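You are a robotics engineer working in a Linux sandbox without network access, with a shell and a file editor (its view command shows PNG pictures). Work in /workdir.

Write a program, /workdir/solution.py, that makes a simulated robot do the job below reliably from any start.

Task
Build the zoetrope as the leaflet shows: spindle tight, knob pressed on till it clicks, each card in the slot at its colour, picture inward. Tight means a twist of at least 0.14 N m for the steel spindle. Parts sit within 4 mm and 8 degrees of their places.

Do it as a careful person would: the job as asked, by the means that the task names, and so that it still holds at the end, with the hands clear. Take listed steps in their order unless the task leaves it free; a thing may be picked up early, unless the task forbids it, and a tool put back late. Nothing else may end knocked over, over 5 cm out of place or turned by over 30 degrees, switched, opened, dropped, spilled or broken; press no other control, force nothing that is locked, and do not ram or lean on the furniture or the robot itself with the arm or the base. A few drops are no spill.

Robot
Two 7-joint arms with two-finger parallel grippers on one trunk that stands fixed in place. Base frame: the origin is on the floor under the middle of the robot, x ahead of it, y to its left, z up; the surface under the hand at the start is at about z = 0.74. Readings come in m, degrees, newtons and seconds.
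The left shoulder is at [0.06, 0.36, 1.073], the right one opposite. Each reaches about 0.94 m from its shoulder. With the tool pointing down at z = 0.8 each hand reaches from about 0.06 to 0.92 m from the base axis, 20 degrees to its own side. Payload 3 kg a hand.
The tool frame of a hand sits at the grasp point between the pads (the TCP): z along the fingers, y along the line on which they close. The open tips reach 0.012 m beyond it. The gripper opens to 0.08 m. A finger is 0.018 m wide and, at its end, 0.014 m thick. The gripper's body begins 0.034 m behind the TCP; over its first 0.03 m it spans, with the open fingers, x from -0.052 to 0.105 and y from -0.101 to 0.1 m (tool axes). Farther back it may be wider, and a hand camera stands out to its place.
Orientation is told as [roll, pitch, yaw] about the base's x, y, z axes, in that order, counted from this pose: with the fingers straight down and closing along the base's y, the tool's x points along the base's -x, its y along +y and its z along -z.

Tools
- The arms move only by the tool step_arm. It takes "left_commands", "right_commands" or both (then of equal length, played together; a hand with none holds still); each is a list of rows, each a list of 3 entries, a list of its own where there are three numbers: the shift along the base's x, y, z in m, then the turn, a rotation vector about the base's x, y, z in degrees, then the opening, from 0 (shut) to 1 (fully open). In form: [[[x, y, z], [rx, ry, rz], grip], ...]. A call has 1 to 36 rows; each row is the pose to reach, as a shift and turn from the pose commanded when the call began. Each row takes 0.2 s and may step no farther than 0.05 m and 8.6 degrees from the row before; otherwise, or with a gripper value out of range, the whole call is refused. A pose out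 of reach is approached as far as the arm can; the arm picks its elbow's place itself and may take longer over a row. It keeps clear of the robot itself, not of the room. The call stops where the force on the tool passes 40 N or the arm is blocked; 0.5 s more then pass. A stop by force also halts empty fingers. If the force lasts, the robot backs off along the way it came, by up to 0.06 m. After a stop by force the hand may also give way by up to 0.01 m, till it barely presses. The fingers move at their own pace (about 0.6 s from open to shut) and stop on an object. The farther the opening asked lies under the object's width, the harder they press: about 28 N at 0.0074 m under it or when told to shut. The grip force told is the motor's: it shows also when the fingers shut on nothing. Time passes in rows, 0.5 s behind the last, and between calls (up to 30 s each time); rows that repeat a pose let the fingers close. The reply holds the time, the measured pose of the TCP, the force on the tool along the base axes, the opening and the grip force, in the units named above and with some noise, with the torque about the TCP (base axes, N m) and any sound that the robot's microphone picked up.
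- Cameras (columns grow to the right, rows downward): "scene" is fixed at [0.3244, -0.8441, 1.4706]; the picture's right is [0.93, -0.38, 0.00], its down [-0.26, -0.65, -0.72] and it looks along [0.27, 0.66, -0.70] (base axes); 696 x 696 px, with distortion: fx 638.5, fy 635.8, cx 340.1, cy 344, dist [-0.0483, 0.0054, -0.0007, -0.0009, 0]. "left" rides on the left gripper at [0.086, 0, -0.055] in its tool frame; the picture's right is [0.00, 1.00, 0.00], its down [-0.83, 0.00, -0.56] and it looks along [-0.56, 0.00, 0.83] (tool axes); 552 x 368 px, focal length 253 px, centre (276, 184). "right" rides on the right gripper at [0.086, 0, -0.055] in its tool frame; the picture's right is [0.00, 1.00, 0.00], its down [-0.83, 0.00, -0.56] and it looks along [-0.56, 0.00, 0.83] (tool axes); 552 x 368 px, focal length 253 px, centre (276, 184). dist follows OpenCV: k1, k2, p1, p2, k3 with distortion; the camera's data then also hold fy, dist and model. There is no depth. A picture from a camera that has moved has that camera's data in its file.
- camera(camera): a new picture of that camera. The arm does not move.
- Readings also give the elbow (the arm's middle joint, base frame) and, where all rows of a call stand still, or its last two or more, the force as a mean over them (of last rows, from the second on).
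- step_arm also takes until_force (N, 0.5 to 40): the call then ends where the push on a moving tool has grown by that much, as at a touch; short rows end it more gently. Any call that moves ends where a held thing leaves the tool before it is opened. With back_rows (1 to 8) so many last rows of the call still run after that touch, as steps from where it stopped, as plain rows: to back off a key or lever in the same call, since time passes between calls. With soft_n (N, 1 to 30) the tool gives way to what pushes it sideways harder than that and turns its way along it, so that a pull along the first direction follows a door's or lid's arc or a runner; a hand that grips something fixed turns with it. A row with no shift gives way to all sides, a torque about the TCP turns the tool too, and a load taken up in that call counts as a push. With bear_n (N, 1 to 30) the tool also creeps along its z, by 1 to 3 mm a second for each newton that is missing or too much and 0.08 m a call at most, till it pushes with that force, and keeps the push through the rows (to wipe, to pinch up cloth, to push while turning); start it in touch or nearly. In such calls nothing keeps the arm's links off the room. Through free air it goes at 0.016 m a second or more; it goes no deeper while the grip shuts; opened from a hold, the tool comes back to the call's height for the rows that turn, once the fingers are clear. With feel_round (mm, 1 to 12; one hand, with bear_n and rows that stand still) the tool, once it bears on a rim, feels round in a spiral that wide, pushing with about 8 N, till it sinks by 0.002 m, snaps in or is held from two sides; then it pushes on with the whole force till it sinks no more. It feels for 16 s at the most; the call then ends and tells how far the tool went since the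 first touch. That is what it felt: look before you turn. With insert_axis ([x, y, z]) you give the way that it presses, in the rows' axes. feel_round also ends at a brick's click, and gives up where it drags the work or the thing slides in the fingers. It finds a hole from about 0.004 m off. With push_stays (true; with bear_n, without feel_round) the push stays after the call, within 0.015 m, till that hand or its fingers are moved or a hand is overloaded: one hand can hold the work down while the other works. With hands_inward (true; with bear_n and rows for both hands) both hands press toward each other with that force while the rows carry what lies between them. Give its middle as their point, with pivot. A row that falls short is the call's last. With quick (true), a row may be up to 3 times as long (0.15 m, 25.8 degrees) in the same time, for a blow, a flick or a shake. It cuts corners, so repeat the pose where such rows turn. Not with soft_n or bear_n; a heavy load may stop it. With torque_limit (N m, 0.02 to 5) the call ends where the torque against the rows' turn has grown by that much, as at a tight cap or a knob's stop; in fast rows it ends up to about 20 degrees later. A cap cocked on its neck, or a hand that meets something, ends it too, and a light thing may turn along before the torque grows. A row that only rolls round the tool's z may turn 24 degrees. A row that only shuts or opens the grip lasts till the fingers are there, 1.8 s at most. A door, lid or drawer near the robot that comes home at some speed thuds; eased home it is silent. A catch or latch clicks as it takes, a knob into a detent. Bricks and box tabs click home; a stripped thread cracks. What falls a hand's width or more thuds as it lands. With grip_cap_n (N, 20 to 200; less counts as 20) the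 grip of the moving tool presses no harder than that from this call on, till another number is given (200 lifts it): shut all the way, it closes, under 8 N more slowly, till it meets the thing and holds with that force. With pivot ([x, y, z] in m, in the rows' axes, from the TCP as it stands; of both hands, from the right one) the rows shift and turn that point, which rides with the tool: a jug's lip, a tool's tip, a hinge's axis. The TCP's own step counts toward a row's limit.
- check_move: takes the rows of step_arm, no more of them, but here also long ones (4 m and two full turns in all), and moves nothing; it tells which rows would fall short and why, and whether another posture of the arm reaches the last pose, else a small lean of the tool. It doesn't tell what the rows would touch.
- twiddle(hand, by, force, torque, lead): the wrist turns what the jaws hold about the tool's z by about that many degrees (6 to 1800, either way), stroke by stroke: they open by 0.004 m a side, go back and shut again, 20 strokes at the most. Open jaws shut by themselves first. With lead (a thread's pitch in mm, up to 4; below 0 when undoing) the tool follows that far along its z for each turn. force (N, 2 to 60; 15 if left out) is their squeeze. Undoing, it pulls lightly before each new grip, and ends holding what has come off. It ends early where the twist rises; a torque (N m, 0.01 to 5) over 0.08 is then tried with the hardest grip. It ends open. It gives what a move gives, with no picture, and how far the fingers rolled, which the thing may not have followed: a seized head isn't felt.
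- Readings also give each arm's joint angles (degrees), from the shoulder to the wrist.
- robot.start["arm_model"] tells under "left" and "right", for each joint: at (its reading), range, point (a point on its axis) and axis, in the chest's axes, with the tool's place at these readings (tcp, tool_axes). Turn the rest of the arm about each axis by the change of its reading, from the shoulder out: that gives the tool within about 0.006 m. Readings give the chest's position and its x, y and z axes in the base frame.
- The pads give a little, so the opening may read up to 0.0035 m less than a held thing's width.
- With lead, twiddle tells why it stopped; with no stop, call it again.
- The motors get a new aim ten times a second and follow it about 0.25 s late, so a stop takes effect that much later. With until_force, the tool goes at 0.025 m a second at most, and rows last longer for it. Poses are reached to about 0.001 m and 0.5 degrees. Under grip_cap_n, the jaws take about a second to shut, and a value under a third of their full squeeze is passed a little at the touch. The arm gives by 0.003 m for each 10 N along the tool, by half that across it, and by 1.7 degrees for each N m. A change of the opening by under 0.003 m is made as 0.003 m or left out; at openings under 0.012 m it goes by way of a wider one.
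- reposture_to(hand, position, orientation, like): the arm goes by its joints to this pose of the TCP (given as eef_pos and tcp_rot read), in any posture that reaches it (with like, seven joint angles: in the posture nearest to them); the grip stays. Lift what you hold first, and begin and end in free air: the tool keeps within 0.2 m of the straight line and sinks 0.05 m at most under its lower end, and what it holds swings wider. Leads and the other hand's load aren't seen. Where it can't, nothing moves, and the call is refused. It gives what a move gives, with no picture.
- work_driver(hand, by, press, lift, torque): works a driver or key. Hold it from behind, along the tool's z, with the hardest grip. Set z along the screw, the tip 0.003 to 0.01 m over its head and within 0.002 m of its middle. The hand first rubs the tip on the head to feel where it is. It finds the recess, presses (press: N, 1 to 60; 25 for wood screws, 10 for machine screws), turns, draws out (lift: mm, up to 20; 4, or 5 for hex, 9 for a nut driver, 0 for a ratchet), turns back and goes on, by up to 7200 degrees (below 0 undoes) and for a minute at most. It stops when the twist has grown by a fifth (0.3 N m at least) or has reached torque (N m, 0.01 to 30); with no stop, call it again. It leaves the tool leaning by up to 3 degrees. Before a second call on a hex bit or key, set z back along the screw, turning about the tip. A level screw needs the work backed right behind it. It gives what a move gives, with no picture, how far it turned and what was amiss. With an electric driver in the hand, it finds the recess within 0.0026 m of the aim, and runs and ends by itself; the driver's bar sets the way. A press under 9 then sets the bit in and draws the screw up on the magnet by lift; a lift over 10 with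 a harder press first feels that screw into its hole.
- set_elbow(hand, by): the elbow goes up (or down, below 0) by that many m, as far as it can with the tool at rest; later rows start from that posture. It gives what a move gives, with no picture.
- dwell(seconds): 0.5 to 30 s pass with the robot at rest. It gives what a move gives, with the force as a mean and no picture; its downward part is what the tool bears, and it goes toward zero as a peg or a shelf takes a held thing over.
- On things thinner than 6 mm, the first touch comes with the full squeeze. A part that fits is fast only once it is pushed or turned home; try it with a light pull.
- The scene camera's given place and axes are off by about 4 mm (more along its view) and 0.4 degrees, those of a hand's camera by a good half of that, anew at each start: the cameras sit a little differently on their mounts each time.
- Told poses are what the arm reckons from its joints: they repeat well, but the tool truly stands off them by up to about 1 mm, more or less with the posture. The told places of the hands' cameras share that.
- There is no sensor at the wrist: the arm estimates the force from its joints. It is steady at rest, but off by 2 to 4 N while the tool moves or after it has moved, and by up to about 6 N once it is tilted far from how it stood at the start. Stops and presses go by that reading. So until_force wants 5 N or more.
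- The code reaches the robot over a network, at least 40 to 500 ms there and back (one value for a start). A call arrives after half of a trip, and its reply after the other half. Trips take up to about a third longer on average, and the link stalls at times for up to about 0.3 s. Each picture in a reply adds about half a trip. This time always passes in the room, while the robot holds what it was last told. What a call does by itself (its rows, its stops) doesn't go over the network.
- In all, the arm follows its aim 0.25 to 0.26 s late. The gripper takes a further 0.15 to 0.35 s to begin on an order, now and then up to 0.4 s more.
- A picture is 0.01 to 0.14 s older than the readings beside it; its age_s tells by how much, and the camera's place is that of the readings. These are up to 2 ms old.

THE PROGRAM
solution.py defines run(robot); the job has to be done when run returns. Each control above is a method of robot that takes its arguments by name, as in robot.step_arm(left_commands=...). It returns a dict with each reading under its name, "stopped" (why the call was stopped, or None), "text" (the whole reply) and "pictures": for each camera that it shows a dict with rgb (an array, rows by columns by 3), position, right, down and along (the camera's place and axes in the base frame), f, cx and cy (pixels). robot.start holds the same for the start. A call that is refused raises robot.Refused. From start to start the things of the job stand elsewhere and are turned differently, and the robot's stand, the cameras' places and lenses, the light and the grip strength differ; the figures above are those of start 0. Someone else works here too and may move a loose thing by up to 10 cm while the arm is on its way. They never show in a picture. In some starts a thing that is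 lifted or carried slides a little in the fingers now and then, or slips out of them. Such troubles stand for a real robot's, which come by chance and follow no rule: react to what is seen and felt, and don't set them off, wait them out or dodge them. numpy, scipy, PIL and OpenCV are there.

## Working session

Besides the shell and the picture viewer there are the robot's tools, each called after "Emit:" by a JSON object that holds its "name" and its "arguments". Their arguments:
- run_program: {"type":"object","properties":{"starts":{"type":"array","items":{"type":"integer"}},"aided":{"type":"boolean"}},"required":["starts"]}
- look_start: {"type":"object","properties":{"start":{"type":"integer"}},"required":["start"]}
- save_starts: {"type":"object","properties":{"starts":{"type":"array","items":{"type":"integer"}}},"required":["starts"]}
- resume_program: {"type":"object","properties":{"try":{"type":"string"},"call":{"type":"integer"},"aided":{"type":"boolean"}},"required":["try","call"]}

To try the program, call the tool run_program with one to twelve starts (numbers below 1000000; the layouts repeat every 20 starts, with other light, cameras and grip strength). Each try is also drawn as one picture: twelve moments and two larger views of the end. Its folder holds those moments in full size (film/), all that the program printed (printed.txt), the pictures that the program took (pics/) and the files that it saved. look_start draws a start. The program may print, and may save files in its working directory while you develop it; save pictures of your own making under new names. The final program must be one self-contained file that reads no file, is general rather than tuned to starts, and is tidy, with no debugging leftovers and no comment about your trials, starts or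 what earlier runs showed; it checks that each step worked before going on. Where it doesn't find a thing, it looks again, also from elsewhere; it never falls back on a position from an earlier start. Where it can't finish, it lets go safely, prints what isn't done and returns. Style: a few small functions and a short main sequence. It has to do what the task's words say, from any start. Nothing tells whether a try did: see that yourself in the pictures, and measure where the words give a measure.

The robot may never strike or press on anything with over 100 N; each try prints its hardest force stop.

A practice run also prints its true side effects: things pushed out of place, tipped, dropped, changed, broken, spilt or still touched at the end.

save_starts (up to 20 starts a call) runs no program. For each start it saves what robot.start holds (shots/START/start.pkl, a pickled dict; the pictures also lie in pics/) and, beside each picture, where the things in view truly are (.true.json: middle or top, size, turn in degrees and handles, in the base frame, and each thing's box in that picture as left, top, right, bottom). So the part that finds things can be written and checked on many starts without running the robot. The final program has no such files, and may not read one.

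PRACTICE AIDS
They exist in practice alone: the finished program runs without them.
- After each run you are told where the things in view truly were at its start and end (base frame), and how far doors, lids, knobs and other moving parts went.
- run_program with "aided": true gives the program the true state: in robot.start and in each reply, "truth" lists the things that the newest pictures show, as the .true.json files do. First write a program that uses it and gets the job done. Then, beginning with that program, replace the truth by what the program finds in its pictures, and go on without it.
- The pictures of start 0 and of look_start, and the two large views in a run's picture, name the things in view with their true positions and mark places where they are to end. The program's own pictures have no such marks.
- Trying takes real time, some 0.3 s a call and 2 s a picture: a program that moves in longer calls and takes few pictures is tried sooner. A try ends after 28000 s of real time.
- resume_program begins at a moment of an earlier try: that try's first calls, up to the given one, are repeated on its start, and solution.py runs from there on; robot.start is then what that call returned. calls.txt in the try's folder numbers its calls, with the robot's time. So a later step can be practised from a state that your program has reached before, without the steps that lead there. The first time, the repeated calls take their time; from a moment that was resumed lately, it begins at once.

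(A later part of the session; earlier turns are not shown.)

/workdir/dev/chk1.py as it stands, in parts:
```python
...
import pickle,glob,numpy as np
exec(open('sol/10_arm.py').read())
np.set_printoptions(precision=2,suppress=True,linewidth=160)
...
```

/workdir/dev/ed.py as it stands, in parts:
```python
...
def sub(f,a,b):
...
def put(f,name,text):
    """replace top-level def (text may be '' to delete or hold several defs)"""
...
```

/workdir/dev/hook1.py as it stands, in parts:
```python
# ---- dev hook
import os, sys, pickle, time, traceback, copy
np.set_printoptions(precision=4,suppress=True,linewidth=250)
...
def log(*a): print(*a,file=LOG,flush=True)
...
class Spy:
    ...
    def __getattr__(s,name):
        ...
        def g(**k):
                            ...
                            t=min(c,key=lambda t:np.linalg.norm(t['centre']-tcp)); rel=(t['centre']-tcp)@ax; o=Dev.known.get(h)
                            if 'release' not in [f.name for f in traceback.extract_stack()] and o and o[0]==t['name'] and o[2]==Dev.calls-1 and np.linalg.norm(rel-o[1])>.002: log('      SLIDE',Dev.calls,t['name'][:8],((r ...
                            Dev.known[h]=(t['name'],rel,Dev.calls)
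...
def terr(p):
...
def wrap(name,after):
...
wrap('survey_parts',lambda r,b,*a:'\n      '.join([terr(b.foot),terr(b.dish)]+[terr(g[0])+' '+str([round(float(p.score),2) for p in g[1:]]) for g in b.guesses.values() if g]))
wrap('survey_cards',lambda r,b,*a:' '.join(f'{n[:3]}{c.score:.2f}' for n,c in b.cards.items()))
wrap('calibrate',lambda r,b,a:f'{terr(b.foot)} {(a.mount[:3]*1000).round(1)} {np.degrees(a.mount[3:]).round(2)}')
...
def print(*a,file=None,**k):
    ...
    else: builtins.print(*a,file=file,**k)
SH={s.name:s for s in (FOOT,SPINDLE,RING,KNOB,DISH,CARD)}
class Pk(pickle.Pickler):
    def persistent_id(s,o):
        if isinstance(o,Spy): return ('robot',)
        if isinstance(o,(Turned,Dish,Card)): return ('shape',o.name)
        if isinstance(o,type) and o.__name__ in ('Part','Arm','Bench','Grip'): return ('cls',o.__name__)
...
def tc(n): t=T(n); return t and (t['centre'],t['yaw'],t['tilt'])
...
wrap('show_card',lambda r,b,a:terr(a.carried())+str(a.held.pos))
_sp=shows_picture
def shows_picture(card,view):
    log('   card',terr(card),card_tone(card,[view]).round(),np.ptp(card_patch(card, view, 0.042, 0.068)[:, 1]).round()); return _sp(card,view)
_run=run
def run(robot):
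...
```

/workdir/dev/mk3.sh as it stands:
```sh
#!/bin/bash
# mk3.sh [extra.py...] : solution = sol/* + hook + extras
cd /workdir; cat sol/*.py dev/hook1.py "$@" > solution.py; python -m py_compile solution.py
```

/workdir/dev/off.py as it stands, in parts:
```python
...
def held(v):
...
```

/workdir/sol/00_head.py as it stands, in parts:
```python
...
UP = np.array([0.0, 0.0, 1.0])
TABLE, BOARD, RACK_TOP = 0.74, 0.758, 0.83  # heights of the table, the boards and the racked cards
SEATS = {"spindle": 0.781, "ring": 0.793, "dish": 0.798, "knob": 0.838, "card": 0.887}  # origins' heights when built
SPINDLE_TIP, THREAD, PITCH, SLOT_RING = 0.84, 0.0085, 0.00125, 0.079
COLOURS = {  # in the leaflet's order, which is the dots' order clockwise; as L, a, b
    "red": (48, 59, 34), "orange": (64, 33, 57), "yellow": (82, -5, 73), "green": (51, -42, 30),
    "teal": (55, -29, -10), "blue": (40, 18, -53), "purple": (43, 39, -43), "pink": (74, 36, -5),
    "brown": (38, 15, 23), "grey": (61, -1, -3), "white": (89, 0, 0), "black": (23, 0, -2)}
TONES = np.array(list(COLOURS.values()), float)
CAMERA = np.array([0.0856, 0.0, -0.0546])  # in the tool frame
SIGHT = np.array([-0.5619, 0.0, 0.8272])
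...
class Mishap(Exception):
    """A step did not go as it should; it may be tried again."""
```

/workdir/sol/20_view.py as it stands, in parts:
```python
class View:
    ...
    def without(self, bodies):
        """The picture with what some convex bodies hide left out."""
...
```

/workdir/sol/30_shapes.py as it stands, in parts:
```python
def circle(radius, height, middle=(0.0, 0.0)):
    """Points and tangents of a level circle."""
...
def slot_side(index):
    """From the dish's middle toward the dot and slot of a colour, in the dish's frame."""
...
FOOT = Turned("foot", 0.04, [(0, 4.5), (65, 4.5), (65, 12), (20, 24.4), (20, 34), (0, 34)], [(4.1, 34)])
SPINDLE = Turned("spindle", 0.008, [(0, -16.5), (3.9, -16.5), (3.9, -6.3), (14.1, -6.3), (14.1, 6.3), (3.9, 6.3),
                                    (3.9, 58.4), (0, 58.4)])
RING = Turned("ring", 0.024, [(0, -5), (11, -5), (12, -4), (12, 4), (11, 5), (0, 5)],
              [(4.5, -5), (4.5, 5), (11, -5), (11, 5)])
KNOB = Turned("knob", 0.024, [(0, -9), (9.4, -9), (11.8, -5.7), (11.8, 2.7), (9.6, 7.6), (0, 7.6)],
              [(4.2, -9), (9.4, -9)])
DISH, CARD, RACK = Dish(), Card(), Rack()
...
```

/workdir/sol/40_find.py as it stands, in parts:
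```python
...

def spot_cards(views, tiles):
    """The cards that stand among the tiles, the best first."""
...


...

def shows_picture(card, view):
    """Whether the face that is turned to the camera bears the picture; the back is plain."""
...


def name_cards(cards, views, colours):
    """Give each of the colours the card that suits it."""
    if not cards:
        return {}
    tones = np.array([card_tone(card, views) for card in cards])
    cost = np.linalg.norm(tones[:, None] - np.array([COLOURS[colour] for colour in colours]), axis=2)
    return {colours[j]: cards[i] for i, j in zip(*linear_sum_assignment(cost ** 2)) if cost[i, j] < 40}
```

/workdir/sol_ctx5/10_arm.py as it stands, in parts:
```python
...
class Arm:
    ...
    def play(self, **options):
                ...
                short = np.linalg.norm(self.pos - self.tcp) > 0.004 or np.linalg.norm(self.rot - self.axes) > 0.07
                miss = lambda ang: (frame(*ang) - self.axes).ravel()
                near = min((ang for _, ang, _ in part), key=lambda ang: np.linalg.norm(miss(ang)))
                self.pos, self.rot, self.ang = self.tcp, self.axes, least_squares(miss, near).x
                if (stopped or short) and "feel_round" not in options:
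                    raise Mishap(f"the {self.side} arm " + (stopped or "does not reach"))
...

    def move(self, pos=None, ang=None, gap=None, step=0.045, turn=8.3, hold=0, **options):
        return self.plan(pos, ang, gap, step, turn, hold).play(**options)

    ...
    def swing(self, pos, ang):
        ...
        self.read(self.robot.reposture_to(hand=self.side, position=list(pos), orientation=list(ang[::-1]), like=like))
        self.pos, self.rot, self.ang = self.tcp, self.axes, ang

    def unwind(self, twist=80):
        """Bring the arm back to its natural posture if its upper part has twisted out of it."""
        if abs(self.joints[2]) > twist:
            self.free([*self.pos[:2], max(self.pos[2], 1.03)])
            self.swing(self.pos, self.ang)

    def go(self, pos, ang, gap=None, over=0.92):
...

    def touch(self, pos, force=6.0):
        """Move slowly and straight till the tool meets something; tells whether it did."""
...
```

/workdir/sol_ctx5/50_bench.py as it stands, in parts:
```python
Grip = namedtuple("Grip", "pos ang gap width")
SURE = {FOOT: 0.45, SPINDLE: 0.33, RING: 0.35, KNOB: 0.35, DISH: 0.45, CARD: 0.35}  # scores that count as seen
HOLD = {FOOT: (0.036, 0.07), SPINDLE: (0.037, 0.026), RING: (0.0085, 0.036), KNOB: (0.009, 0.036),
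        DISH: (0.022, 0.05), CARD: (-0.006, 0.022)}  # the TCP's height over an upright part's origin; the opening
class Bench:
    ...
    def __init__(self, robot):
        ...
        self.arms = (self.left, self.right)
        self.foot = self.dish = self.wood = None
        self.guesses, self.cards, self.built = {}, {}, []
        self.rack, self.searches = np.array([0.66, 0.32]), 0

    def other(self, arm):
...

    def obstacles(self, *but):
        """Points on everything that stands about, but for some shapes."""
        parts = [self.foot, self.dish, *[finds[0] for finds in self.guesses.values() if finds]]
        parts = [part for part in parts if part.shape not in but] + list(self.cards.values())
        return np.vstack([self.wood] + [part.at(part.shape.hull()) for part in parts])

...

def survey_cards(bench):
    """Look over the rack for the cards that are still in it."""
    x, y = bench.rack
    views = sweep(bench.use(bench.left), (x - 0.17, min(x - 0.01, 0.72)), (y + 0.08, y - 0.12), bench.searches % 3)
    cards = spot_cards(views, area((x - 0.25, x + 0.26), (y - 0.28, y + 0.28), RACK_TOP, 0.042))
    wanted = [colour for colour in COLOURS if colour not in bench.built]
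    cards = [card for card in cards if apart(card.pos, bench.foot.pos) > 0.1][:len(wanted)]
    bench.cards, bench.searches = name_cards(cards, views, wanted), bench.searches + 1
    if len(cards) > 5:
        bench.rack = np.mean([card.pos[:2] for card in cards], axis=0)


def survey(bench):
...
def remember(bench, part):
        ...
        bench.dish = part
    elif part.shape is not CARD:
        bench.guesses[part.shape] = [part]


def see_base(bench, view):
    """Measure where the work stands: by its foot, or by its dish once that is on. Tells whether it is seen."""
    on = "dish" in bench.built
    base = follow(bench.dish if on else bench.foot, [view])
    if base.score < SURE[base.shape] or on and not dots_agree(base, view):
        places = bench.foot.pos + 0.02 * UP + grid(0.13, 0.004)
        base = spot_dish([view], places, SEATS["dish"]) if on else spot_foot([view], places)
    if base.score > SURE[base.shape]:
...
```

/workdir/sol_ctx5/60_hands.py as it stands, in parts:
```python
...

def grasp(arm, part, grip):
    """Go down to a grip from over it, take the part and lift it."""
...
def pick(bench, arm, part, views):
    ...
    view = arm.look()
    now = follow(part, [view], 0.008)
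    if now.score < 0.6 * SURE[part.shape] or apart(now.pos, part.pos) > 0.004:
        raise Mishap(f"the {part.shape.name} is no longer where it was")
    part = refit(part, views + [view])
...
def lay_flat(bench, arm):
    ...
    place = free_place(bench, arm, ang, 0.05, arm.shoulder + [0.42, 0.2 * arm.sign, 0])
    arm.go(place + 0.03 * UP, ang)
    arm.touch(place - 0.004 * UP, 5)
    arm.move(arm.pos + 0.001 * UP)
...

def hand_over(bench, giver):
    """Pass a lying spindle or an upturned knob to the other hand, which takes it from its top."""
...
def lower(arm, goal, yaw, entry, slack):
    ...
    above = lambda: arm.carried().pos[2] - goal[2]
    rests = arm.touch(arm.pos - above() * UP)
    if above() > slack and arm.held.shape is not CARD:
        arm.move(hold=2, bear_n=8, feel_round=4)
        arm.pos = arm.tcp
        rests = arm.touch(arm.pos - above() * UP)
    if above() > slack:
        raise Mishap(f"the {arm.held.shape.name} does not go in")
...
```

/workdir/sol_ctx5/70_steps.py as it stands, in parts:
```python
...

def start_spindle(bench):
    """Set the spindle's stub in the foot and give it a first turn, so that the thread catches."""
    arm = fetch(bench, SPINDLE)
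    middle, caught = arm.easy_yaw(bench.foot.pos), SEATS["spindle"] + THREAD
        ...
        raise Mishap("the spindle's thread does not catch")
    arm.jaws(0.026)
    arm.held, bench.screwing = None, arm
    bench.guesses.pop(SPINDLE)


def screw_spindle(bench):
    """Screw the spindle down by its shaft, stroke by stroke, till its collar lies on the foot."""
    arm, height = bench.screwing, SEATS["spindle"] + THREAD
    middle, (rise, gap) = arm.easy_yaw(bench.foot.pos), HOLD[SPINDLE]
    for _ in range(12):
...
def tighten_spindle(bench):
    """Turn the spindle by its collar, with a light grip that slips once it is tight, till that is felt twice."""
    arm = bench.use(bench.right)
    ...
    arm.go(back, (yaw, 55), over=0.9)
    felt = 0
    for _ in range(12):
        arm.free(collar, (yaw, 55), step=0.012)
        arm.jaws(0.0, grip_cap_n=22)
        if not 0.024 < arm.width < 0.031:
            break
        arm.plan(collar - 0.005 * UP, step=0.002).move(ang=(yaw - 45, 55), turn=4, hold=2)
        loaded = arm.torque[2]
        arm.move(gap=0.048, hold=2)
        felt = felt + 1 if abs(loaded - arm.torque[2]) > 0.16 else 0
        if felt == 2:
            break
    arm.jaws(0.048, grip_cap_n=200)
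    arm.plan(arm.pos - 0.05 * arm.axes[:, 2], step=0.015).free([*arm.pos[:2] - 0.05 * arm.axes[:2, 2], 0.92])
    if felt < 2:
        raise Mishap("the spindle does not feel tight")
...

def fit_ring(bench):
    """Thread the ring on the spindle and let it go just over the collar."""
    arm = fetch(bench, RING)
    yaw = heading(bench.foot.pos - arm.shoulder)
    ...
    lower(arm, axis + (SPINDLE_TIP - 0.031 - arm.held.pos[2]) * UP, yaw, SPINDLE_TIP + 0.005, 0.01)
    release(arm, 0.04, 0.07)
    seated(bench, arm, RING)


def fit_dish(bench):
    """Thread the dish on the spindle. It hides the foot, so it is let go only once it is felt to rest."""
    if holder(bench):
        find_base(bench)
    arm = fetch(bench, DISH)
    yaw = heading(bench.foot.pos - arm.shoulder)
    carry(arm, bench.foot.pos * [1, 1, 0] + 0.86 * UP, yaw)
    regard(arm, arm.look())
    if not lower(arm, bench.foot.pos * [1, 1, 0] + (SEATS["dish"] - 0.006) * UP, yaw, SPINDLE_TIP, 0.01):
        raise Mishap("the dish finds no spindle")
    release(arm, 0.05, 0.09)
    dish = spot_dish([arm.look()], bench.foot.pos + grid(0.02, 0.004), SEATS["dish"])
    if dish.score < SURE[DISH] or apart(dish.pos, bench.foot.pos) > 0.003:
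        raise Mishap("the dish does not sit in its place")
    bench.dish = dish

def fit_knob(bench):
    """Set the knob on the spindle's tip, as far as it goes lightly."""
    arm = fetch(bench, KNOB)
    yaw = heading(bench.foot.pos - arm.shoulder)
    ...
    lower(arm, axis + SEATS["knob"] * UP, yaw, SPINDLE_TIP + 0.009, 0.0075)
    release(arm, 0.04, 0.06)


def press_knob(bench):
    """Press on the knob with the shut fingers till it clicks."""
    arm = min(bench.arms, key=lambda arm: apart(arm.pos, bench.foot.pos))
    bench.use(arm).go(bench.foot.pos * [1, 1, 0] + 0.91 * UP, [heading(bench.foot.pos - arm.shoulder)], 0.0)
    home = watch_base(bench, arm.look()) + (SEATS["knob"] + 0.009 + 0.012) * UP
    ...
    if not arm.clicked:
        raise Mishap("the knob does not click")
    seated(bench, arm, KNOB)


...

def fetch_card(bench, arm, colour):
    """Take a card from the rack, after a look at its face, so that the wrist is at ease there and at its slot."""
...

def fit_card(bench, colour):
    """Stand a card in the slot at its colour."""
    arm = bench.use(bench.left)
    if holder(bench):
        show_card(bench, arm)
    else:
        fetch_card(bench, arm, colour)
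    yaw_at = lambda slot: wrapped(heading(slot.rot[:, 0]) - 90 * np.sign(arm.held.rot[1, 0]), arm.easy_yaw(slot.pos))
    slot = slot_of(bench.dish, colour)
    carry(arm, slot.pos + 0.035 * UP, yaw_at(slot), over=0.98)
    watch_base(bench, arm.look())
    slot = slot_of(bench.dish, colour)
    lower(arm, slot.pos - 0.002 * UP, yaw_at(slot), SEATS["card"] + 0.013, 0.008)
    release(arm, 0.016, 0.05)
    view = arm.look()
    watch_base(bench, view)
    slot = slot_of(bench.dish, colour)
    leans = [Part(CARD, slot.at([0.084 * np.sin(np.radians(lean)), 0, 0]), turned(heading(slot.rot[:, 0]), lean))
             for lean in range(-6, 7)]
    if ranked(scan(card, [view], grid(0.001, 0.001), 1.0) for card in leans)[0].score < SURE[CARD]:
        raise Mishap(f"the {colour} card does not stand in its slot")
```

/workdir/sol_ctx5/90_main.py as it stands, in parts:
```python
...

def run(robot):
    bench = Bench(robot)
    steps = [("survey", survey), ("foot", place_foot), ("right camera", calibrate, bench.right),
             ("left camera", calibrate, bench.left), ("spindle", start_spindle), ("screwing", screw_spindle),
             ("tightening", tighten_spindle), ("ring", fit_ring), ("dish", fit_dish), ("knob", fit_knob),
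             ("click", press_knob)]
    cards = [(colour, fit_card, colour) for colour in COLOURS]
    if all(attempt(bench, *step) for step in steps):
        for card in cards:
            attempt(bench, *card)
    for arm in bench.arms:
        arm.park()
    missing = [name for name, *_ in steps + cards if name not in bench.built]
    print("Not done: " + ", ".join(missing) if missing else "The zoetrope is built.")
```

```bash
cd /workdir; cat > /tmp/e.py <<'E'
exec(open('/workdir/dev/ed.py').read())
# ---- arm
sub('sol/10_arm.py','''                miss = lambda ang: (frame(*ang) - self.axes).ravel()
                near = min((ang for _, ang, _ in part), key=lambda ang: np.linalg.norm(miss(ang)))
                self.pos, self.rot, self.ang = self.tcp, self.axes, least_squares(miss, near).x
''','''                self.halt([ang for _, ang, _ in part])
''')
sub('sol/10_arm.py','''    def move(self,''','''    def halt(self, guesses):
        """After a stop the commanded pose is the measured one; its angles are near one of the guesses."""
        miss = lambda ang: (frame(*ang) - self.axes).ravel()
        near = min(guesses, key=lambda ang: np.linalg.norm(miss(ang)))
        self.pos, self.rot, self.ang = self.tcp, self.axes, least_squares(miss, near).x

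    def move(self,''')
sub('sol/10_arm.py','''        self.pos, self.rot, self.ang = self.tcp, self.axes, ang

''','''        self.pos, self.rot, self.ang = self.tcp, self.axes, ang
        if self.reply["stopped"]:
            roll, pitch, yaw = self.reply[self.side + "_tcp_rot"]
            self.halt([[wrapped(yaw, heading(self.tcp - self.shoulder) - self.joints[6] * self.sign), pitch, roll]])
            raise Mishap(f"the {self.side} arm " + self.reply["stopped"])

''')
sub('sol/10_arm.py','''            self.swing(self.pos, self.ang)
''','''            with suppress(self.robot.Refused):
                self.swing(self.pos, self.ang)
''')
sub('sol/10_arm.py','''    def touch(self,''','''    def circle(self, middle, turn):
        """Go slowly round an upright axis, the tool turning along."""
        for angle in np.r_[np.linspace(0, turn, int(abs(turn) / 3) + 2), turn]:
            self.queue.append((middle + turned(angle) @ (self.pos - middle), self.ang + [angle, 0, 0], self.gap))
        self.play()

    def touch(self,''')
# ---- find
put('sol/40_find.py','spot_cards','''
def spot_rack(views, near):
    trials = ranked(scan(Part(RACK, [*near, BOARD], turned(yaw)), views, grid(0.2, 0.008), 4.0)
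                    for yaw in range(-40, 41, 4))
    return ranked(follow(trial, views) for trial in trials[:3])[0]


def racked(rack, index):
    """A card as it stands in a slot of the rack."""
    return Part(CARD, rack.at(RACK.slots[index]) + (RACK_TOP - BOARD) * UP, rack.rot)


def slot_of(dish, colour):
    """The card of a colour as it is to stand in the dish, its picture inward."""
    side = dish.rot @ slot_side(list(COLOURS).index(colour))
    return Part(CARD, np.r_[(dish.pos + SLOT_RING * side)[:2], SEATS["card"]], turned(heading(side)))
''')
put('sol/40_find.py','shows_picture','''
def picture(card, view):
    """How much the lower half of the face that is turned to the camera differs in hue; the back is plain."""
    plain = np.median(card_patch(card, view, 0.01, 0.03), axis=0)
    return np.linalg.norm((card_patch(card, view, 0.042, 0.064) - plain)[:, 1:], axis=1).max()
''')
put('sol/40_find.py','name_cards','''
def name_cards(cards, views, colours):
    """Give each of the colours the key of the card that suits it."""
    tones = np.reshape([card_tone(card, views) for card in cards.values()], (-1, 1, 3))
    cost = np.linalg.norm(tones - np.reshape([COLOURS[colour] for colour in colours], (-1, 3)), axis=2)
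    return {colours[j]: list(cards)[i] for i, j in zip(*linear_sum_assignment(cost ** 2)) if cost[i, j] < 40}
''')
# ---- bench
f='sol/50_bench.py'
sub(f,'''SURE = {FOOT: 0.45, SPINDLE: 0.33, RING: 0.35, KNOB: 0.35, DISH: 0.45, CARD: 0.35}  # scores that count as seen
''','''SURE = {FOOT: 0.45, SPINDLE: 0.33, RING: 0.35, KNOB: 0.35, DISH: 0.42, CARD: 0.4, RACK: 0.3}  # scores of things seen
''')
sub(f,'''        self.foot = self.dish = self.wood = None
        self.guesses, self.cards, self.built = {}, {}, []
        self.rack, self.searches = np.array([0.66, 0.32]), 0
''','''        self.foot = self.dish = self.rack = self.wood = None
        self.guesses, self.cards, self.built, self.searches = {}, {}, [], 0
''')
sub(f,'''    def obstacles(self, *but):
        """Points on everything that stands about, but for some shapes."""
        parts = [self.foot, self.dish, *[finds[0] for finds in self.guesses.values() if finds]]
        parts = [part for part in parts if part.shape not in but] + list(self.cards.values())
''','''    def nearest(self):
        """The arm that is nearer to the work."""
        return min(self.arms, key=lambda arm: apart(arm.pos, self.foot.pos))

    def placed(self):
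        """The cards that stand in the dish."""
        return [slot_of(self.dish, colour) for colour in COLOURS if colour in self.built]

    def obstacles(self, *but):
        """Points on everything that stands about, but for some shapes."""
        parts = [self.foot, self.dish, self.rack, *[finds[0] for finds in self.guesses.values() if finds]]
        parts = [part for part in parts if part.shape not in but] + self.placed()
        parts += [racked(self.rack, index) for index in self.cards.values()]
''')
put(f,'survey_cards','''
def survey_cards(bench):
    """Look over the rack and tell the cards that are still in it by their colours."""
    x, y = bench.rack.pos[:2] if bench.rack else (0.66, 0.32)
    views = sweep(bench.use(bench.left), (x - 0.17, min(x - 0.01, 0.72)), (y + 0.08, y - 0.12), bench.searches % 3)
    rack, bench.searches = spot_rack(views, (x, y)), bench.searches + 1
    if rack.score < SURE[RACK]:
        raise Mishap("the rack is not to be seen")
    cards = [follow(racked(rack, k), facing(views, racked(rack, k).pos), 0.004) for k in range(12)]
    cards = {k: card for k, card in enumerate(cards) if card.score > SURE[CARD]}
    bench.rack, bench.cards = rack, name_cards(cards, views, [name for name in COLOURS if name not in bench.built])
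''')
sub(f,'''    on = "dish" in bench.built
    base =''','''    on = "dish" in bench.built
    cards = bench.placed() + [arm.carried() for arm in bench.arms if arm.held and arm.held.shape is CARD]
    sway = [[x, y, z] for y in (-0.018, 0.018) for x, z in ((-0.006, 0), (0.006, 0), (0, -0.075))]
    view = view.without([card.at(sway) for card in cards])
    base =''')
# ---- hands
f='sol/60_hands.py'
sub(f,'''    now = follow(part, [view], 0.008)
    if now.score < 0.6 * SURE[part.shape] or apart(now.pos, part.pos) > 0.004:
''','''    here, about = (scan(part, [view], grid(span, 0.001)).score for span in (0.003, 0.02))
    if here < max(0.5 * SURE[part.shape], 0.65 * about):
''')
sub(f,'''    if part.shape is not CARD:
        regard(arm, arm.look())
    arm.plan(arm.pos + 0.02 * UP, step=0.01).free(arm.pos + 0.06 * UP)
''','''    if part.shape is not CARD:
        regard(arm, arm.look())
    arm.plan(arm.pos + 0.02 * UP, step=0.01).free(arm.pos + lift * UP)
''')
sub(f,'def grasp(arm, part, grip):','def grasp(arm, part, grip, lift=0.06):')
sub(f,'''    arm.go(place + 0.03 * UP, ang)
''','''    arm.free([*arm.pos[:2], 0.99])
    arm.swing(np.r_[place[:2], 0.99], ang)
    arm.free(place + 0.03 * UP)
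''')
sub(f,'''    rests = arm.touch(arm.pos - above() * UP)
    if above() > slack and arm.held.shape is not CARD:
''','''    rests = arm.touch(arm.pos - above() * UP)
    for force in (6, 9):  # rubbing on the way in may be taken for a touch
        if above() > slack:
            rests = arm.touch(arm.pos - above() * UP, force)
    if above() > slack and arm.held.shape is not CARD:
''')
sub(f,'''def hand_over(''','''def put_down(bench):
    """Let go of a held part on a free place of the table."""
    arm = holder(bench)
    if arm:
        place = free_place(bench, bench.use(arm), [0], 0.06, arm.shoulder + [0.42, 0, 0])
        arm.go(place + 0.09 * UP, [0], over=0.98)
        arm.touch(place)
        remember(bench, arm.carried())
        release(arm, arm.width + 0.02, 0.1)


def hand_over(''')
# ---- steps
f='sol/70_steps.py'
sub(f,'''    arm.jaws(0.026)
    arm.held, bench.screwing = None, arm
    bench.guesses.pop(SPINDLE)
''','''    release(arm, 0.026, 0.05)
''')
sub(f,'''    arm, height = bench.screwing, SEATS["spindle"] + THREAD
''','''    arm, height = bench.use(bench.nearest()), SEATS["spindle"] + THREAD
''')
sub(f,'''    """Turn the spindle by its collar, with a light grip that slips once it is tight, till that is felt twice."""''','''    """Turn the spindle by its collar, with a grip that slips once it is tight, till three strokes bear that out."""''')
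sub(f,'''    felt = 0
    for _ in range(12):
        arm.free(collar, (yaw, 55), step=0.012)
        arm.jaws(0.0, grip_cap_n=22)
''','''    twists = []
    tight = lambda: len(twists) > 2 and np.mean(twists[-3:]) > 0.17
    while len(twists) < 9 and not tight():
        arm.free(collar, (yaw, 55), step=0.012)
        arm.jaws(0.0, grip_cap_n=min(24 + 4 * len(twists), 40))
''')
sub(f,'collar - 0.005 * UP, step=0.002','collar - 0.007 * UP, step=0.002')
sub(f,'''        felt = felt + 1 if abs(loaded - arm.torque[2]) > 0.16 else 0
        if felt == 2:
            break
''','''        twists.append(loaded - arm.torque[2])
''')
sub(f,'    if felt < 2:','    if not tight():')
put(f,'seated','')
sub(f,'''    release(arm, 0.04, 0.07)
    seated(bench, arm, RING)
''','''    release(arm, 0.04, 0.06)
''')
put(f,'fit_dish','''
def fit_dish(bench):
    """Thread the dish on the spindle, its first slot to the rack. It hides the foot, so it has to be felt to rest."""
    if holder(bench):
        find_base(bench)
    arm = fetch(bench, DISH)
    turn = wrapped(arm.ang[0] + FEED - heading(arm.carried().rot[:, 0]) - arm.easy_yaw(bench.foot.pos))
    yaw = arm.easy_yaw(bench.foot.pos) + np.clip(turn, -160, 160)
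    carry(arm, bench.foot.pos * [1, 1, 0] + 0.86 * UP, yaw)
    regard(arm, arm.look())
    if not lower(arm, bench.foot.pos * [1, 1, 0] + (SEATS["dish"] - 0.006) * UP, yaw, SPINDLE_TIP, 0.01):
        raise Mishap("the dish finds no spindle")
    release(arm, 0.05, 0.09)
''')
sub(f,'''    arm = min(bench.arms, key=lambda arm: apart(arm.pos, bench.foot.pos))
    bench.use(arm).go(''','''    arm = bench.use(bench.nearest())
    arm.go(''')
sub(f,'''        raise Mishap("the knob does not click")
    seated(bench, arm, KNOB)
''','''        raise Mishap("the knob does not click")
''')
put(f,'slot_of','')
put(f,'fetch_card','''
def unrack(bench, colour):
    """Take a card from the rack, after a look at its face, so that the wrist is at ease there and at its slot."""
    arm, index = bench.use(bench.left), bench.cards[colour]
    place, slot = racked(bench.rack, index), slot_of(bench.dish, colour)
    turn = heading(slot.rot[:, 0]) - heading(place.rot[:, 0])
    strain = lambda yaw: max(abs(yaw - arm.easy_yaw(place.pos)), abs(wrapped(yaw + turn - arm.easy_yaw(slot.pos))))
    choice = np.argmin([strain(grip.ang[0]) for grip in grips(arm, place)])
    grip = grips(arm, place)[choice]
    arm.go(grip.pos + 0.05 * UP - 0.055 * place.rot[:, 0], grip.ang, grip.gap)
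    view = arm.look()
    rack = follow(bench.rack, [view], 0.01)
    place = racked(rack, index)
    card = follow(place, [view], 0.004)
    if rack.score < SURE[RACK] or card.score < SURE[CARD] or colour not in name_cards({0: card}, [view], [*bench.cards]):
        del bench.cards[colour]
        raise Mishap(f"the {colour} card is no longer where it was")
    bench.rack, place.pos[:2] = rack, (place.pos + card.at(-0.075 * UP))[:2] / 2
    grip = grips(arm, place)[choice]
    if picture(card, view) < PICTURE:
        arm.free(arm.pos + 0.11 * place.rot[:, 0])
        if picture(card, arm.look()) > picture(card, view):
            place.rot = place.rot @ turned(180)
    grasp(arm, place, grip, lift=0.03)
    if scan(rack, [arm.look()], grid(0.003, 0.001)).score < 0.5 * rack.score:
        arm.touch(grip.pos + 0.001 * UP, 15)
        release(arm, grip.gap, 0.05)
        raise Mishap(f"the {colour} card sticks in the rack")
    del bench.cards[colour]


def fetch_card(bench, colour):
    """Get a card into a hand. Returns that arm."""
    if holder(bench):
        show_card(bench, holder(bench))
        return holder(bench)
    if colour not in bench.cards:
        survey_cards(bench)
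    if colour not in bench.cards:
        raise Mishap(f"the {colour} card is not to be found")
    unrack(bench, colour)
    return bench.left
''')
put(f,'fit_card','''
def fit_card(bench, colour):
    """Stand a card in the slot at its colour, and turn the dish by it till the next slot faces the rack."""
    arm = fetch_card(bench, colour)
    yaw_at = lambda slot: wrapped(heading(slot.rot[:, 0]) - 90 * np.sign(arm.held.rot[1, 0]), arm.easy_yaw(slot.pos))
    slot = slot_of(bench.dish, colour)
    carry(arm, slot.pos + 0.035 * UP, yaw_at(slot), over=0.98)
    axis = watch_base(bench, arm.look())
    slot = slot_of(bench.dish, colour)
    lower(arm, slot.pos, yaw_at(slot), SEATS["card"] + 0.013, 0.007)
    turn = wrapped(FEED + 30 - heading(slot.rot[:, 0]))
    if 0 < turn < 70 and colour != list(COLOURS)[-1] and arm.ang[0] + turn < arm.easy_yaw(slot.pos) + 160:
        arm.circle(axis, turn)
        bench.dish = Part(DISH, bench.dish.pos, turned(turn) @ bench.dish.rot)
    release(arm, 0.016, 0.04)


def looks_over(bench, height):
    """Pictures from right over the work, from up to three sides."""
    arm = bench.nearest()
    turn = 60 * np.sign(arm.easy_yaw(bench.foot.pos) - arm.ang[0])
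    for yaw in arm.ang[0] + turn * np.arange(3):
        bench.use(arm).go(bench.foot.pos * [1, 1, 0] + height * UP, [yaw], over=max(height - 0.025, min(arm.pos[2], 0.92)))
        yield arm.look()


def check_small(bench, shape):
    """Make sure that the spindle, ring or knob sits on the work's axis."""
    heights = np.arange(-0.001, 0.002 if shape is RING else 0.011, 0.001)
    shifts = np.vstack([grid(0.001, 0.001) + height * UP for height in heights])
    for view in looks_over(bench, SEATS[shape.name] + 0.085):
        if not see_base(bench, view):
            find_base(bench)
        elif scan(Part(shape, [*bench.foot.pos[:2], SEATS[shape.name]]), [view], shifts, 1.0).score > 0.4:
            del bench.guesses[shape]
            return
    raise Mishap(f"the {shape.name} is not in its place")


def check_dish(bench):
    for view in looks_over(bench, 0.91):
        dish = spot_dish([view], bench.foot.pos + grid(0.02, 0.004), SEATS["dish"])
        if dish.score > SURE[DISH] and apart(dish.pos, bench.foot.pos) < 0.004:
            return remember(bench, dish)
    raise Mishap("the dish is not in its place")


def check_card(bench, colour):
    """Make sure that a card stands in its slot, its picture inward."""
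    for view in looks_over(bench, 0.945):
        if not see_base(bench, view):
            find_base(bench)
            continue
        slot = slot_of(bench.dish, colour)
        leans = [Part(CARD, slot.at([0.084 * np.sin(np.radians(lean)), 0, 0]), slot.rot @ turned(0, lean))
                 for lean in range(-7, 8)]
        card = ranked(scan(card, [view], grid(0.001, 0.001), 1.0) for card in leans)[0]
        if card.score > SURE[CARD] and picture(card, view) > PICTURE:
            return
    raise Mishap(f"the {colour} card is not in its slot")
''')
f='sol/90_main.py'
put(f,'attempt','''
def succeeds(bench, name, action, *args):
    """Do something; after a mishap, tell of it and take the hands up."""
    try:
        action(bench, *args)
        return True
    except (Mishap, bench.robot.Refused) as mishap:
        print(f"{name}: {mishap}")
    with suppress(Mishap, bench.robot.Refused):
        recover(bench)
    return False


def attempt(bench, name, step, check=None, *args):
    """Do a step, starting it anew till it has worked. Tells whether it is done."""
    for _ in range(6):
        done = succeeds(bench, name, step, *args)
        if check and not holder(bench):
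            done = succeeds(bench, name, check, *args)
        if done:
            bench.built.append(name)
            return True
    succeeds(bench, name, put_down)
    return False
''')
put(f,'run','''
def run(robot):
    bench = Bench(robot)
    steps = [("survey", survey), ("foot", place_foot),
             ("right camera", calibrate, None, bench.right), ("left camera", calibrate, None, bench.left),
             ("spindle", start_spindle, check_small, SPINDLE), ("screwing", screw_spindle),
             ("tightening", tighten_spindle), ("ring", fit_ring, check_small, RING), ("dish", fit_dish, check_dish),
             ("knob", fit_knob, check_small, KNOB), ("click", press_knob)]
    cards = [(colour, fit_card, check_card, colour) for colour in COLOURS]
    if all(attempt(bench, *step) for step in steps):
        for card in cards:
            attempt(bench, *card)
    for arm in bench.arms:
        succeeds(bench, "parking", lambda _: arm.park())
    missing = [name for name, *_ in steps + cards if name not in bench.built]
    print("Not done: " + ", ".join(missing) if missing else "The zoetrope is built.")
''')
f='sol/70_steps.py'
sub(f,'def start_spindle(bench):','def start_spindle(bench, spindle):'); sub(f,'fetch(bench, SPINDLE)','fetch(bench, spindle)')
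sub(f,'def fit_ring(bench):','def fit_ring(bench, ring):'); sub(f,'fetch(bench, RING)','fetch(bench, ring)')
sub(f,'def fit_knob(bench):','def fit_knob(bench, knob):'); sub(f,'fetch(bench, KNOB)','fetch(bench, knob)')
sub('sol/00_head.py','''CAMERA =''','''PICTURE = 19  # the least difference in hue between a card and its picture
FEED = 105  # the heading, from the dish's middle, of the slot that is being filled
CAMERA =''')
# ---- hook
f='dev/hook1.py'
sub(f,"f'{n[:3]}{c.score:.2f}' for n,c in b.cards.items()))","f'{n[:3]}{c}' for n,c in b.cards.items())+f' rack {b.rack.pos} {b.rack.score:.2f}')")
sub(f,'''_sp=shows_picture
def shows_picture(card,view):
    log('   card',terr(card),card_tone(card,[view]).round(),np.ptp(card_patch(card, view, 0.042, 0.068)[:, 1]).round()); return _sp(card,view)
''','''_sp=picture
def picture(card,view):
    r=_sp(card,view); log('   pic',sys._getframe(1).f_code.co_name,terr(card),round(r)); return r
wrap('tighten_spindle',lambda r,b:str([tc('spindle'),tc('foot')]))
''')
sub(f,'DISH,CARD)}','DISH,CARD,RACK)}'); sub(f,'(Turned,Dish,Card)','(Turned,Dish,Card,Rack)')
sub(f,"if 'release' not in [f.name for f in traceback.extract_stack()] and","if 'release' not in [f.name for f in traceback.extract_stack()[-8:]] and")
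E
python /tmp/e.py && dev/mk3.sh; grep -n "'release'" dev/hook1.py | cut -c1-120
```

```text
30:                            if 'release' not in [f.name for f in traceback.extract_stack()[-8:]] and o and o[0]==t['n
```

Emit:
{"name": "run_program", "arguments": {"starts": [15,16], "aided": true}}

```text
start 15: the program crashed; ended at 7 s after 4 calls; force stops 0; side effects: none; picture: runs/029_start15/film.png
truly, at the start (base frame, m): zoetrope foot middle [0.698, -0.007, 0.757], turned -137.0 degrees; brass bearing ring middle [0.45, -0.473, 0.745], turned -159.0 degrees; red zoetrope card middle [0.537, 0.422, 0.788], turned -84.0 degrees; orange zoetrope card middle [0.617, 0.285, 0.788], turned -84.0 degrees; yellow zoetrope card middle [0.741, 0.369, 0.788], turned -84.0 degrees; green zoetrope card middle [0.603, 0.428, 0.788], turned -84.0 degrees; teal zoetrope card middle [0.683, 0.291, 0.788], turned -84.0 degrees; blue zoetrope card middle [0.544, 0.35, 0.788], turned -84.0 degrees; purple zoetrope card middle [0.669, 0.435, 0.788], turned -84.0 degrees; pink zoetrope card middle [0.748, 0.298, 0.788], turned -84.0 degrees; brown zoetrope card middle [0.61, 0.357, 0.788], turned -84.0 degrees; grey zoetrope card middle [0.734, 0.441, 0.788], turned -84.0 degrees; white zoetrope card middle [0.551, 0.279, 0.788], turned -84.0 degrees; black zoetrope card middle [0.676, 0.363, 0.788], turned -84.0 degrees; slotted zoetrope dish middle [0.665, -0.289, 0.773], turned 75.0 degrees; steel spindle middle [0.488, -0.254, 0.786], turned -89.0 degrees
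truly, at the end (base frame, m): zoetrope foot middle [0.698, -0.007, 0.757], turned -137.0 degrees; brass bearing ring middle [0.45, -0.473, 0.745], turned -159.0 degrees; red zoetrope card middle [0.537, 0.422, 0.788], turned -84.0 degrees; orange zoetrope card middle [0.617, 0.285, 0.788], turned -84.0 degrees; yellow zoetrope card middle [0.741, 0.369, 0.788], turned -84.0 degrees; green zoetrope card middle [0.603, 0.428, 0.788], turned -84.0 degrees; teal zoetrope card middle [0.683, 0.291, 0.788], turned -84.0 degrees; blue zoetrope card middle [0.544, 0.35, 0.788], turned -84.0 degrees; purple zoetrope card middle [0.669, 0.435, 0.788], turned -84.0 degrees; pink zoetrope card middle [0.748, 0.298, 0.788], turned -84.0 degrees; brown zoetrope card middle [0.61, 0.357, 0.788], turned -84.0 degrees; grey zoetrope card middle [0.734, 0.441, 0.788], turned -84.0 degrees; white zoetrope card middle [0.551, 0.279, 0.788], turned -84.0 degrees; black zoetrope card middle [0.676, 0.363, 0.788], turned -84.0 degrees; slotted zoetrope dish middle [0.665, -0.289, 0.773], turned 75.0 degrees; steel spindle middle [0.488, -0.254, 0.786], turned -89.0 degrees
Traceback (most recent call last):
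  File "solution.py", line 1485, in run
    try: _run(Dev.robot)
         ~~~~^^^^^^^^^^^
  File "solution.py", line 1351, in run
    if all(attempt(bench, *step) for step in steps):
       ~~~^^^^^^^^^^^^^^^^^^^^^^^^^^^^^^^^^^^^^^^^^
  File "solution.py", line 1351, in <genexpr>
    if all(attempt(bench, *step) for step in steps):
           ~~~~~~~^^^^^^^^^^^^^^
  File "solution.py", line 1439, in attempt
    r=_attempt(bench,name,*a)
  File "solution.py", line 1333, in attempt
    done = succeeds(bench, name, step, *args)
  File "solution.py", line 1321, in succeeds
    action(bench, *args)
    ~~~~~~^^^^^^^^^^^^^^
  File "solution.py", line 726, in survey
    survey_parts(bench, attempt)
    ~~~~~~~~~~~~^^^^^^^^^^^^^^^^
  File "solution.py", line 1413, in g
    r=f(*a,**k)
  File "solution.py", line 697, in survey_parts
    views = sweep(arm, (0.44, 0.62), (-0.49, -0.27, -0.05), attempt)
  File "solution.py", line 690, in sweep
    views.append(arm.look())
                 ~~~~~~~~^^
  File "solution.py", line 186, in look
    return View(self, self.robot.camera(camera=self.side)["pictures"][self.side])
  File "solution.py", line 218, in __init__
    self.clear = self.without(arm.tcp + np.array(fingers) @ arm.axes.T).clear
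                 ~~~~~~~~~~~~^^^^^^^^^^^^^^^^^^^^^^^^^^^^^^^^^^^^^^^^^^
  File "solution.py", line 222, in without
    view, clear = copy(self), self.clear.copy()
                  ~~~~^^^^^^
TypeError: 'module' object is not callable. Did you mean: 'copy.copy(...)'?

start 16: the program crashed; ended at 7 s after 4 calls; force stops 0; side effects: none; picture: runs/029_start16/film.png
truly, at the start (base frame, m): zoetrope foot middle [0.622, 0.034, 0.757], turned 25.0 degrees; brass bearing ring middle [0.557, -0.344, 0.763], turned 132.0 degrees; red zoetrope card middle [0.537, 0.405, 0.788], turned -84.0 degrees; orange zoetrope card middle [0.617, 0.269, 0.788], turned -84.0 degrees; yellow zoetrope card middle [0.741, 0.354, 0.788], turned -84.0 degrees; green zoetrope card middle [0.602, 0.412, 0.788], turned -84.0 degrees; teal zoetrope card middle [0.683, 0.276, 0.788], turned -84.0 degrees; blue zoetrope card middle [0.544, 0.333, 0.788], turned -84.0 degrees; purple zoetrope card middle [0.668, 0.419, 0.788], turned -84.0 degrees; pink zoetrope card middle [0.749, 0.283, 0.788], turned -84.0 degrees; brown zoetrope card middle [0.61, 0.34, 0.788], turned -84.0 degrees; grey zoetrope card middle [0.734, 0.426, 0.788], turned -84.0 degrees; white zoetrope card middle [0.552, 0.262, 0.788], turned -84.0 degrees; black zoetrope card middle [0.675, 0.347, 0.788], turned -84.0 degrees; slotted zoetrope dish middle [0.681, -0.376, 0.773], turned 67.0 degrees; steel spindle middle [0.529, -0.205, 0.786], turned -108.0 degrees
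truly, at the end (base frame, m): zoetrope foot middle [0.622, 0.034, 0.757], turned 25.0 degrees; brass bearing ring middle [0.557, -0.344, 0.763], turned 132.0 degrees; red zoetrope card middle [0.537, 0.405, 0.788], turned -84.0 degrees; orange zoetrope card middle [0.617, 0.269, 0.788], turned -84.0 degrees; yellow zoetrope card middle [0.741, 0.354, 0.788], turned -84.0 degrees; green zoetrope card middle [0.602, 0.412, 0.788], turned -84.0 degrees; teal zoetrope card middle [0.683, 0.276, 0.788], turned -84.0 degrees; blue zoetrope card middle [0.544, 0.333, 0.788], turned -84.0 degrees; purple zoetrope card middle [0.668, 0.419, 0.788], turned -84.0 degrees; pink zoetrope card middle [0.749, 0.283, 0.788], turned -84.0 degrees; brown zoetrope card middle [0.61, 0.34, 0.788], turned -84.0 degrees; grey zoetrope card middle [0.734, 0.426, 0.788], turned -84.0 degrees; white zoetrope card middle [0.552, 0.262, 0.788], turned -84.0 degrees; black zoetrope card middle [0.675, 0.347, 0.788], turned -84.0 degrees; slotted zoetrope dish middle [0.681, -0.376, 0.773], turned 67.0 degrees; steel spindle middle [0.529, -0.205, 0.786], turned -108.0 degrees
Traceback (most recent call last):
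  File "solution.py", line 1485, in run
    try: _run(Dev.robot)
         ~~~~^^^^^^^^^^^
  File "solution.py", line 1351, in run
    if all(attempt(bench, *step) for step in steps):
       ~~~^^^^^^^^^^^^^^^^^^^^^^^^^^^^^^^^^^^^^^^^^
  File "solution.py", line 1351, in <genexpr>
    if all(attempt(bench, *step) for step in steps):
           ~~~~~~~^^^^^^^^^^^^^^
  File "solution.py", line 1439, in attempt
    r=_attempt(bench,name,*a)
  File "solution.py", line 1333, in attempt
    done = succeeds(bench, name, step, *args)
  File "solution.py", line 1321, in succeeds
    action(bench, *args)
    ~~~~~~^^^^^^^^^^^^^^
  File "solution.py", line 726, in survey
    survey_parts(bench, attempt)
    ~~~~~~~~~~~~^^^^^^^^^^^^^^^^
  File "solution.py", line 1413, in g
    r=f(*a,**k)
  File "solution.py", line 697, in survey_parts
    views = sweep(arm, (0.44, 0.62), (-0.49, -0.27, -0.05), attempt)
  File "solution.py", line 690, in sweep
    views.append(arm.look())
                 ~~~~~~~~^^
  File "solution.py", line 186, in look
    return View(self, self.robot.camera(camera=self.side)["pictures"][self.side])
  File "solution.py", line 218, in __init__
    self.clear = self.without(arm.tcp + np.array(fingers) @ arm.axes.T).clear
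                 ~~~~~~~~~~~~^^^^^^^^^^^^^^^^^^^^^^^^^^^^^^^^^^^^^^^^^^
  File "solution.py", line 222, in without
    view, clear = copy(self), self.clear.copy()
                  ~~~~^^^^^^
TypeError: 'module' object is not callable. Did you mean: 'copy.copy(...)'?
```

```bash
cd /workdir; sed -i 's/import os, sys, pickle, time, traceback, copy/import os, sys, pickle, time, traceback/' dev/hook1.py; dev/mk3.sh; python -m pyflakes solution.py 2>&1 | head
```

```text
python3.13: No module named pyflakes
```

Emit:
{"name": "run_program", "arguments": {"starts": [15,16], "aided": true}}

```text
start 15: the program ran to its end; ended at 824 s after 457 calls; force stops 0; side effects: none; picture: runs/030_start15/film.png
truly, at the start (base frame, m): zoetrope foot middle [0.698, -0.007, 0.757], turned -137.0 degrees; brass bearing ring middle [0.45, -0.473, 0.745], turned -159.0 degrees; red zoetrope card middle [0.537, 0.422, 0.788], turned -84.0 degrees; orange zoetrope card middle [0.617, 0.285, 0.788], turned -84.0 degrees; yellow zoetrope card middle [0.741, 0.369, 0.788], turned -84.0 degrees; green zoetrope card middle [0.603, 0.428, 0.788], turned -84.0 degrees; teal zoetrope card middle [0.683, 0.291, 0.788], turned -84.0 degrees; blue zoetrope card middle [0.544, 0.35, 0.788], turned -84.0 degrees; purple zoetrope card middle [0.669, 0.435, 0.788], turned -84.0 degrees; pink zoetrope card middle [0.748, 0.298, 0.788], turned -84.0 degrees; brown zoetrope card middle [0.61, 0.357, 0.788], turned -84.0 degrees; grey zoetrope card middle [0.734, 0.441, 0.788], turned -84.0 degrees; white zoetrope card middle [0.551, 0.279, 0.788], turned -84.0 degrees; black zoetrope card middle [0.676, 0.363, 0.788], turned -84.0 degrees; slotted zoetrope dish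 middle [0.665, -0.289, 0.773], turned 75.0 degrees; steel spindle middle [0.488, -0.254, 0.786], turned -89.0 degrees
truly, at the end (base frame, m): zoetrope foot middle [0.643, 0.009, 0.757], turned -138.0 degrees; red zoetrope card middle [0.662, 0.083, 0.845], turned -15.0 degrees; orange zoetrope card middle [0.701, 0.068, 0.845], turned -45.0 degrees; yellow zoetrope card middle [0.722, 0.031, 0.845], turned -75.0 degrees; green zoetrope card middle [0.723, -0.011, 0.845], turned -105.0 degrees; teal zoetrope card middle [0.702, -0.048, 0.845], turned -135.0 degrees; blue zoetrope card middle [0.665, -0.07, 0.845], turned -165.0 degrees; purple zoetrope card middle [0.625, -0.064, 0.845], turned 165.0 degrees; pink zoetrope card middle [0.59, -0.044, 0.845], turned 135.0 degrees; brown zoetrope card middle [0.57, -0.011, 0.845], turned 105.0 degrees; grey zoetrope card middle [0.564, 0.03, 0.845], turned 75.0 degrees; white zoetrope card middle [0.587, 0.064, 0.845], turned 45.0 degrees; black zoetrope card middle [0.623, 0.084, 0.845], turned 15.0 degrees; slotted zoetrope dish middle [0.643, 0.009, 0.813], turned -15.0 degrees; spindle knob middle [0.643, 0.009, 0.838], turned -135.0 degrees; zoetrope parts board middle [0.601, -0.322, 0.749], turned -89.0 degrees
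The zoetrope is built.

start 16: the program ran to its end; ended at 881 s after 457 calls; force stops 0; side effects: none; picture: runs/030_start16/film.png
truly, at the start (base frame, m): zoetrope foot middle [0.622, 0.034, 0.757], turned 25.0 degrees; brass bearing ring middle [0.557, -0.344, 0.763], turned 132.0 degrees; red zoetrope card middle [0.537, 0.405, 0.788], turned -84.0 degrees; orange zoetrope card middle [0.617, 0.269, 0.788], turned -84.0 degrees; yellow zoetrope card middle [0.741, 0.354, 0.788], turned -84.0 degrees; green zoetrope card middle [0.602, 0.412, 0.788], turned -84.0 degrees; teal zoetrope card middle [0.683, 0.276, 0.788], turned -84.0 degrees; blue zoetrope card middle [0.544, 0.333, 0.788], turned -84.0 degrees; purple zoetrope card middle [0.668, 0.419, 0.788], turned -84.0 degrees; pink zoetrope card middle [0.749, 0.283, 0.788], turned -84.0 degrees; brown zoetrope card middle [0.61, 0.34, 0.788], turned -84.0 degrees; grey zoetrope card middle [0.734, 0.426, 0.788], turned -84.0 degrees; white zoetrope card middle [0.552, 0.262, 0.788], turned -84.0 degrees; black zoetrope card middle [0.675, 0.347, 0.788], turned -84.0 degrees; slotted zoetrope dish middle [0.681, -0.376, 0.773], turned 67.0 degrees; steel spindle middle [0.529, -0.205, 0.786], turned -108.0 degrees
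truly, at the end (base frame, m): zoetrope foot middle [0.624, 0.035, 0.757], turned 24.0 degrees; red zoetrope card middle [0.645, 0.114, 0.845], turned -15.0 degrees; orange zoetrope card middle [0.682, 0.093, 0.845], turned -45.0 degrees; yellow zoetrope card middle [0.703, 0.056, 0.845], turned -75.0 degrees; green zoetrope card middle [0.703, 0.013, 0.845], turned -105.0 degrees; teal zoetrope card middle [0.682, -0.023, 0.845], turned -135.0 degrees; blue zoetrope card middle [0.645, -0.044, 0.845], turned -165.0 degrees; purple zoetrope card middle [0.604, -0.038, 0.845], turned 165.0 degrees; pink zoetrope card middle [0.565, -0.023, 0.845], turned 135.0 degrees; brown zoetrope card middle [0.548, 0.015, 0.845], turned 105.0 degrees; grey zoetrope card middle [0.55, 0.055, 0.845], turned 75.0 degrees; white zoetrope card middle [0.569, 0.09, 0.845], turned 45.0 degrees; black zoetrope card middle [0.604, 0.11, 0.845], turned 15.0 degrees; slotted zoetrope dish middle [0.624, 0.035, 0.813], turned -15.0 degrees; spindle knob middle [0.624, 0.035, 0.838], turned -101.0 degrees; zoetrope parts board middle [0.614, -0.307, 0.749], turned -108.0 degrees
The zoetrope is built.
```

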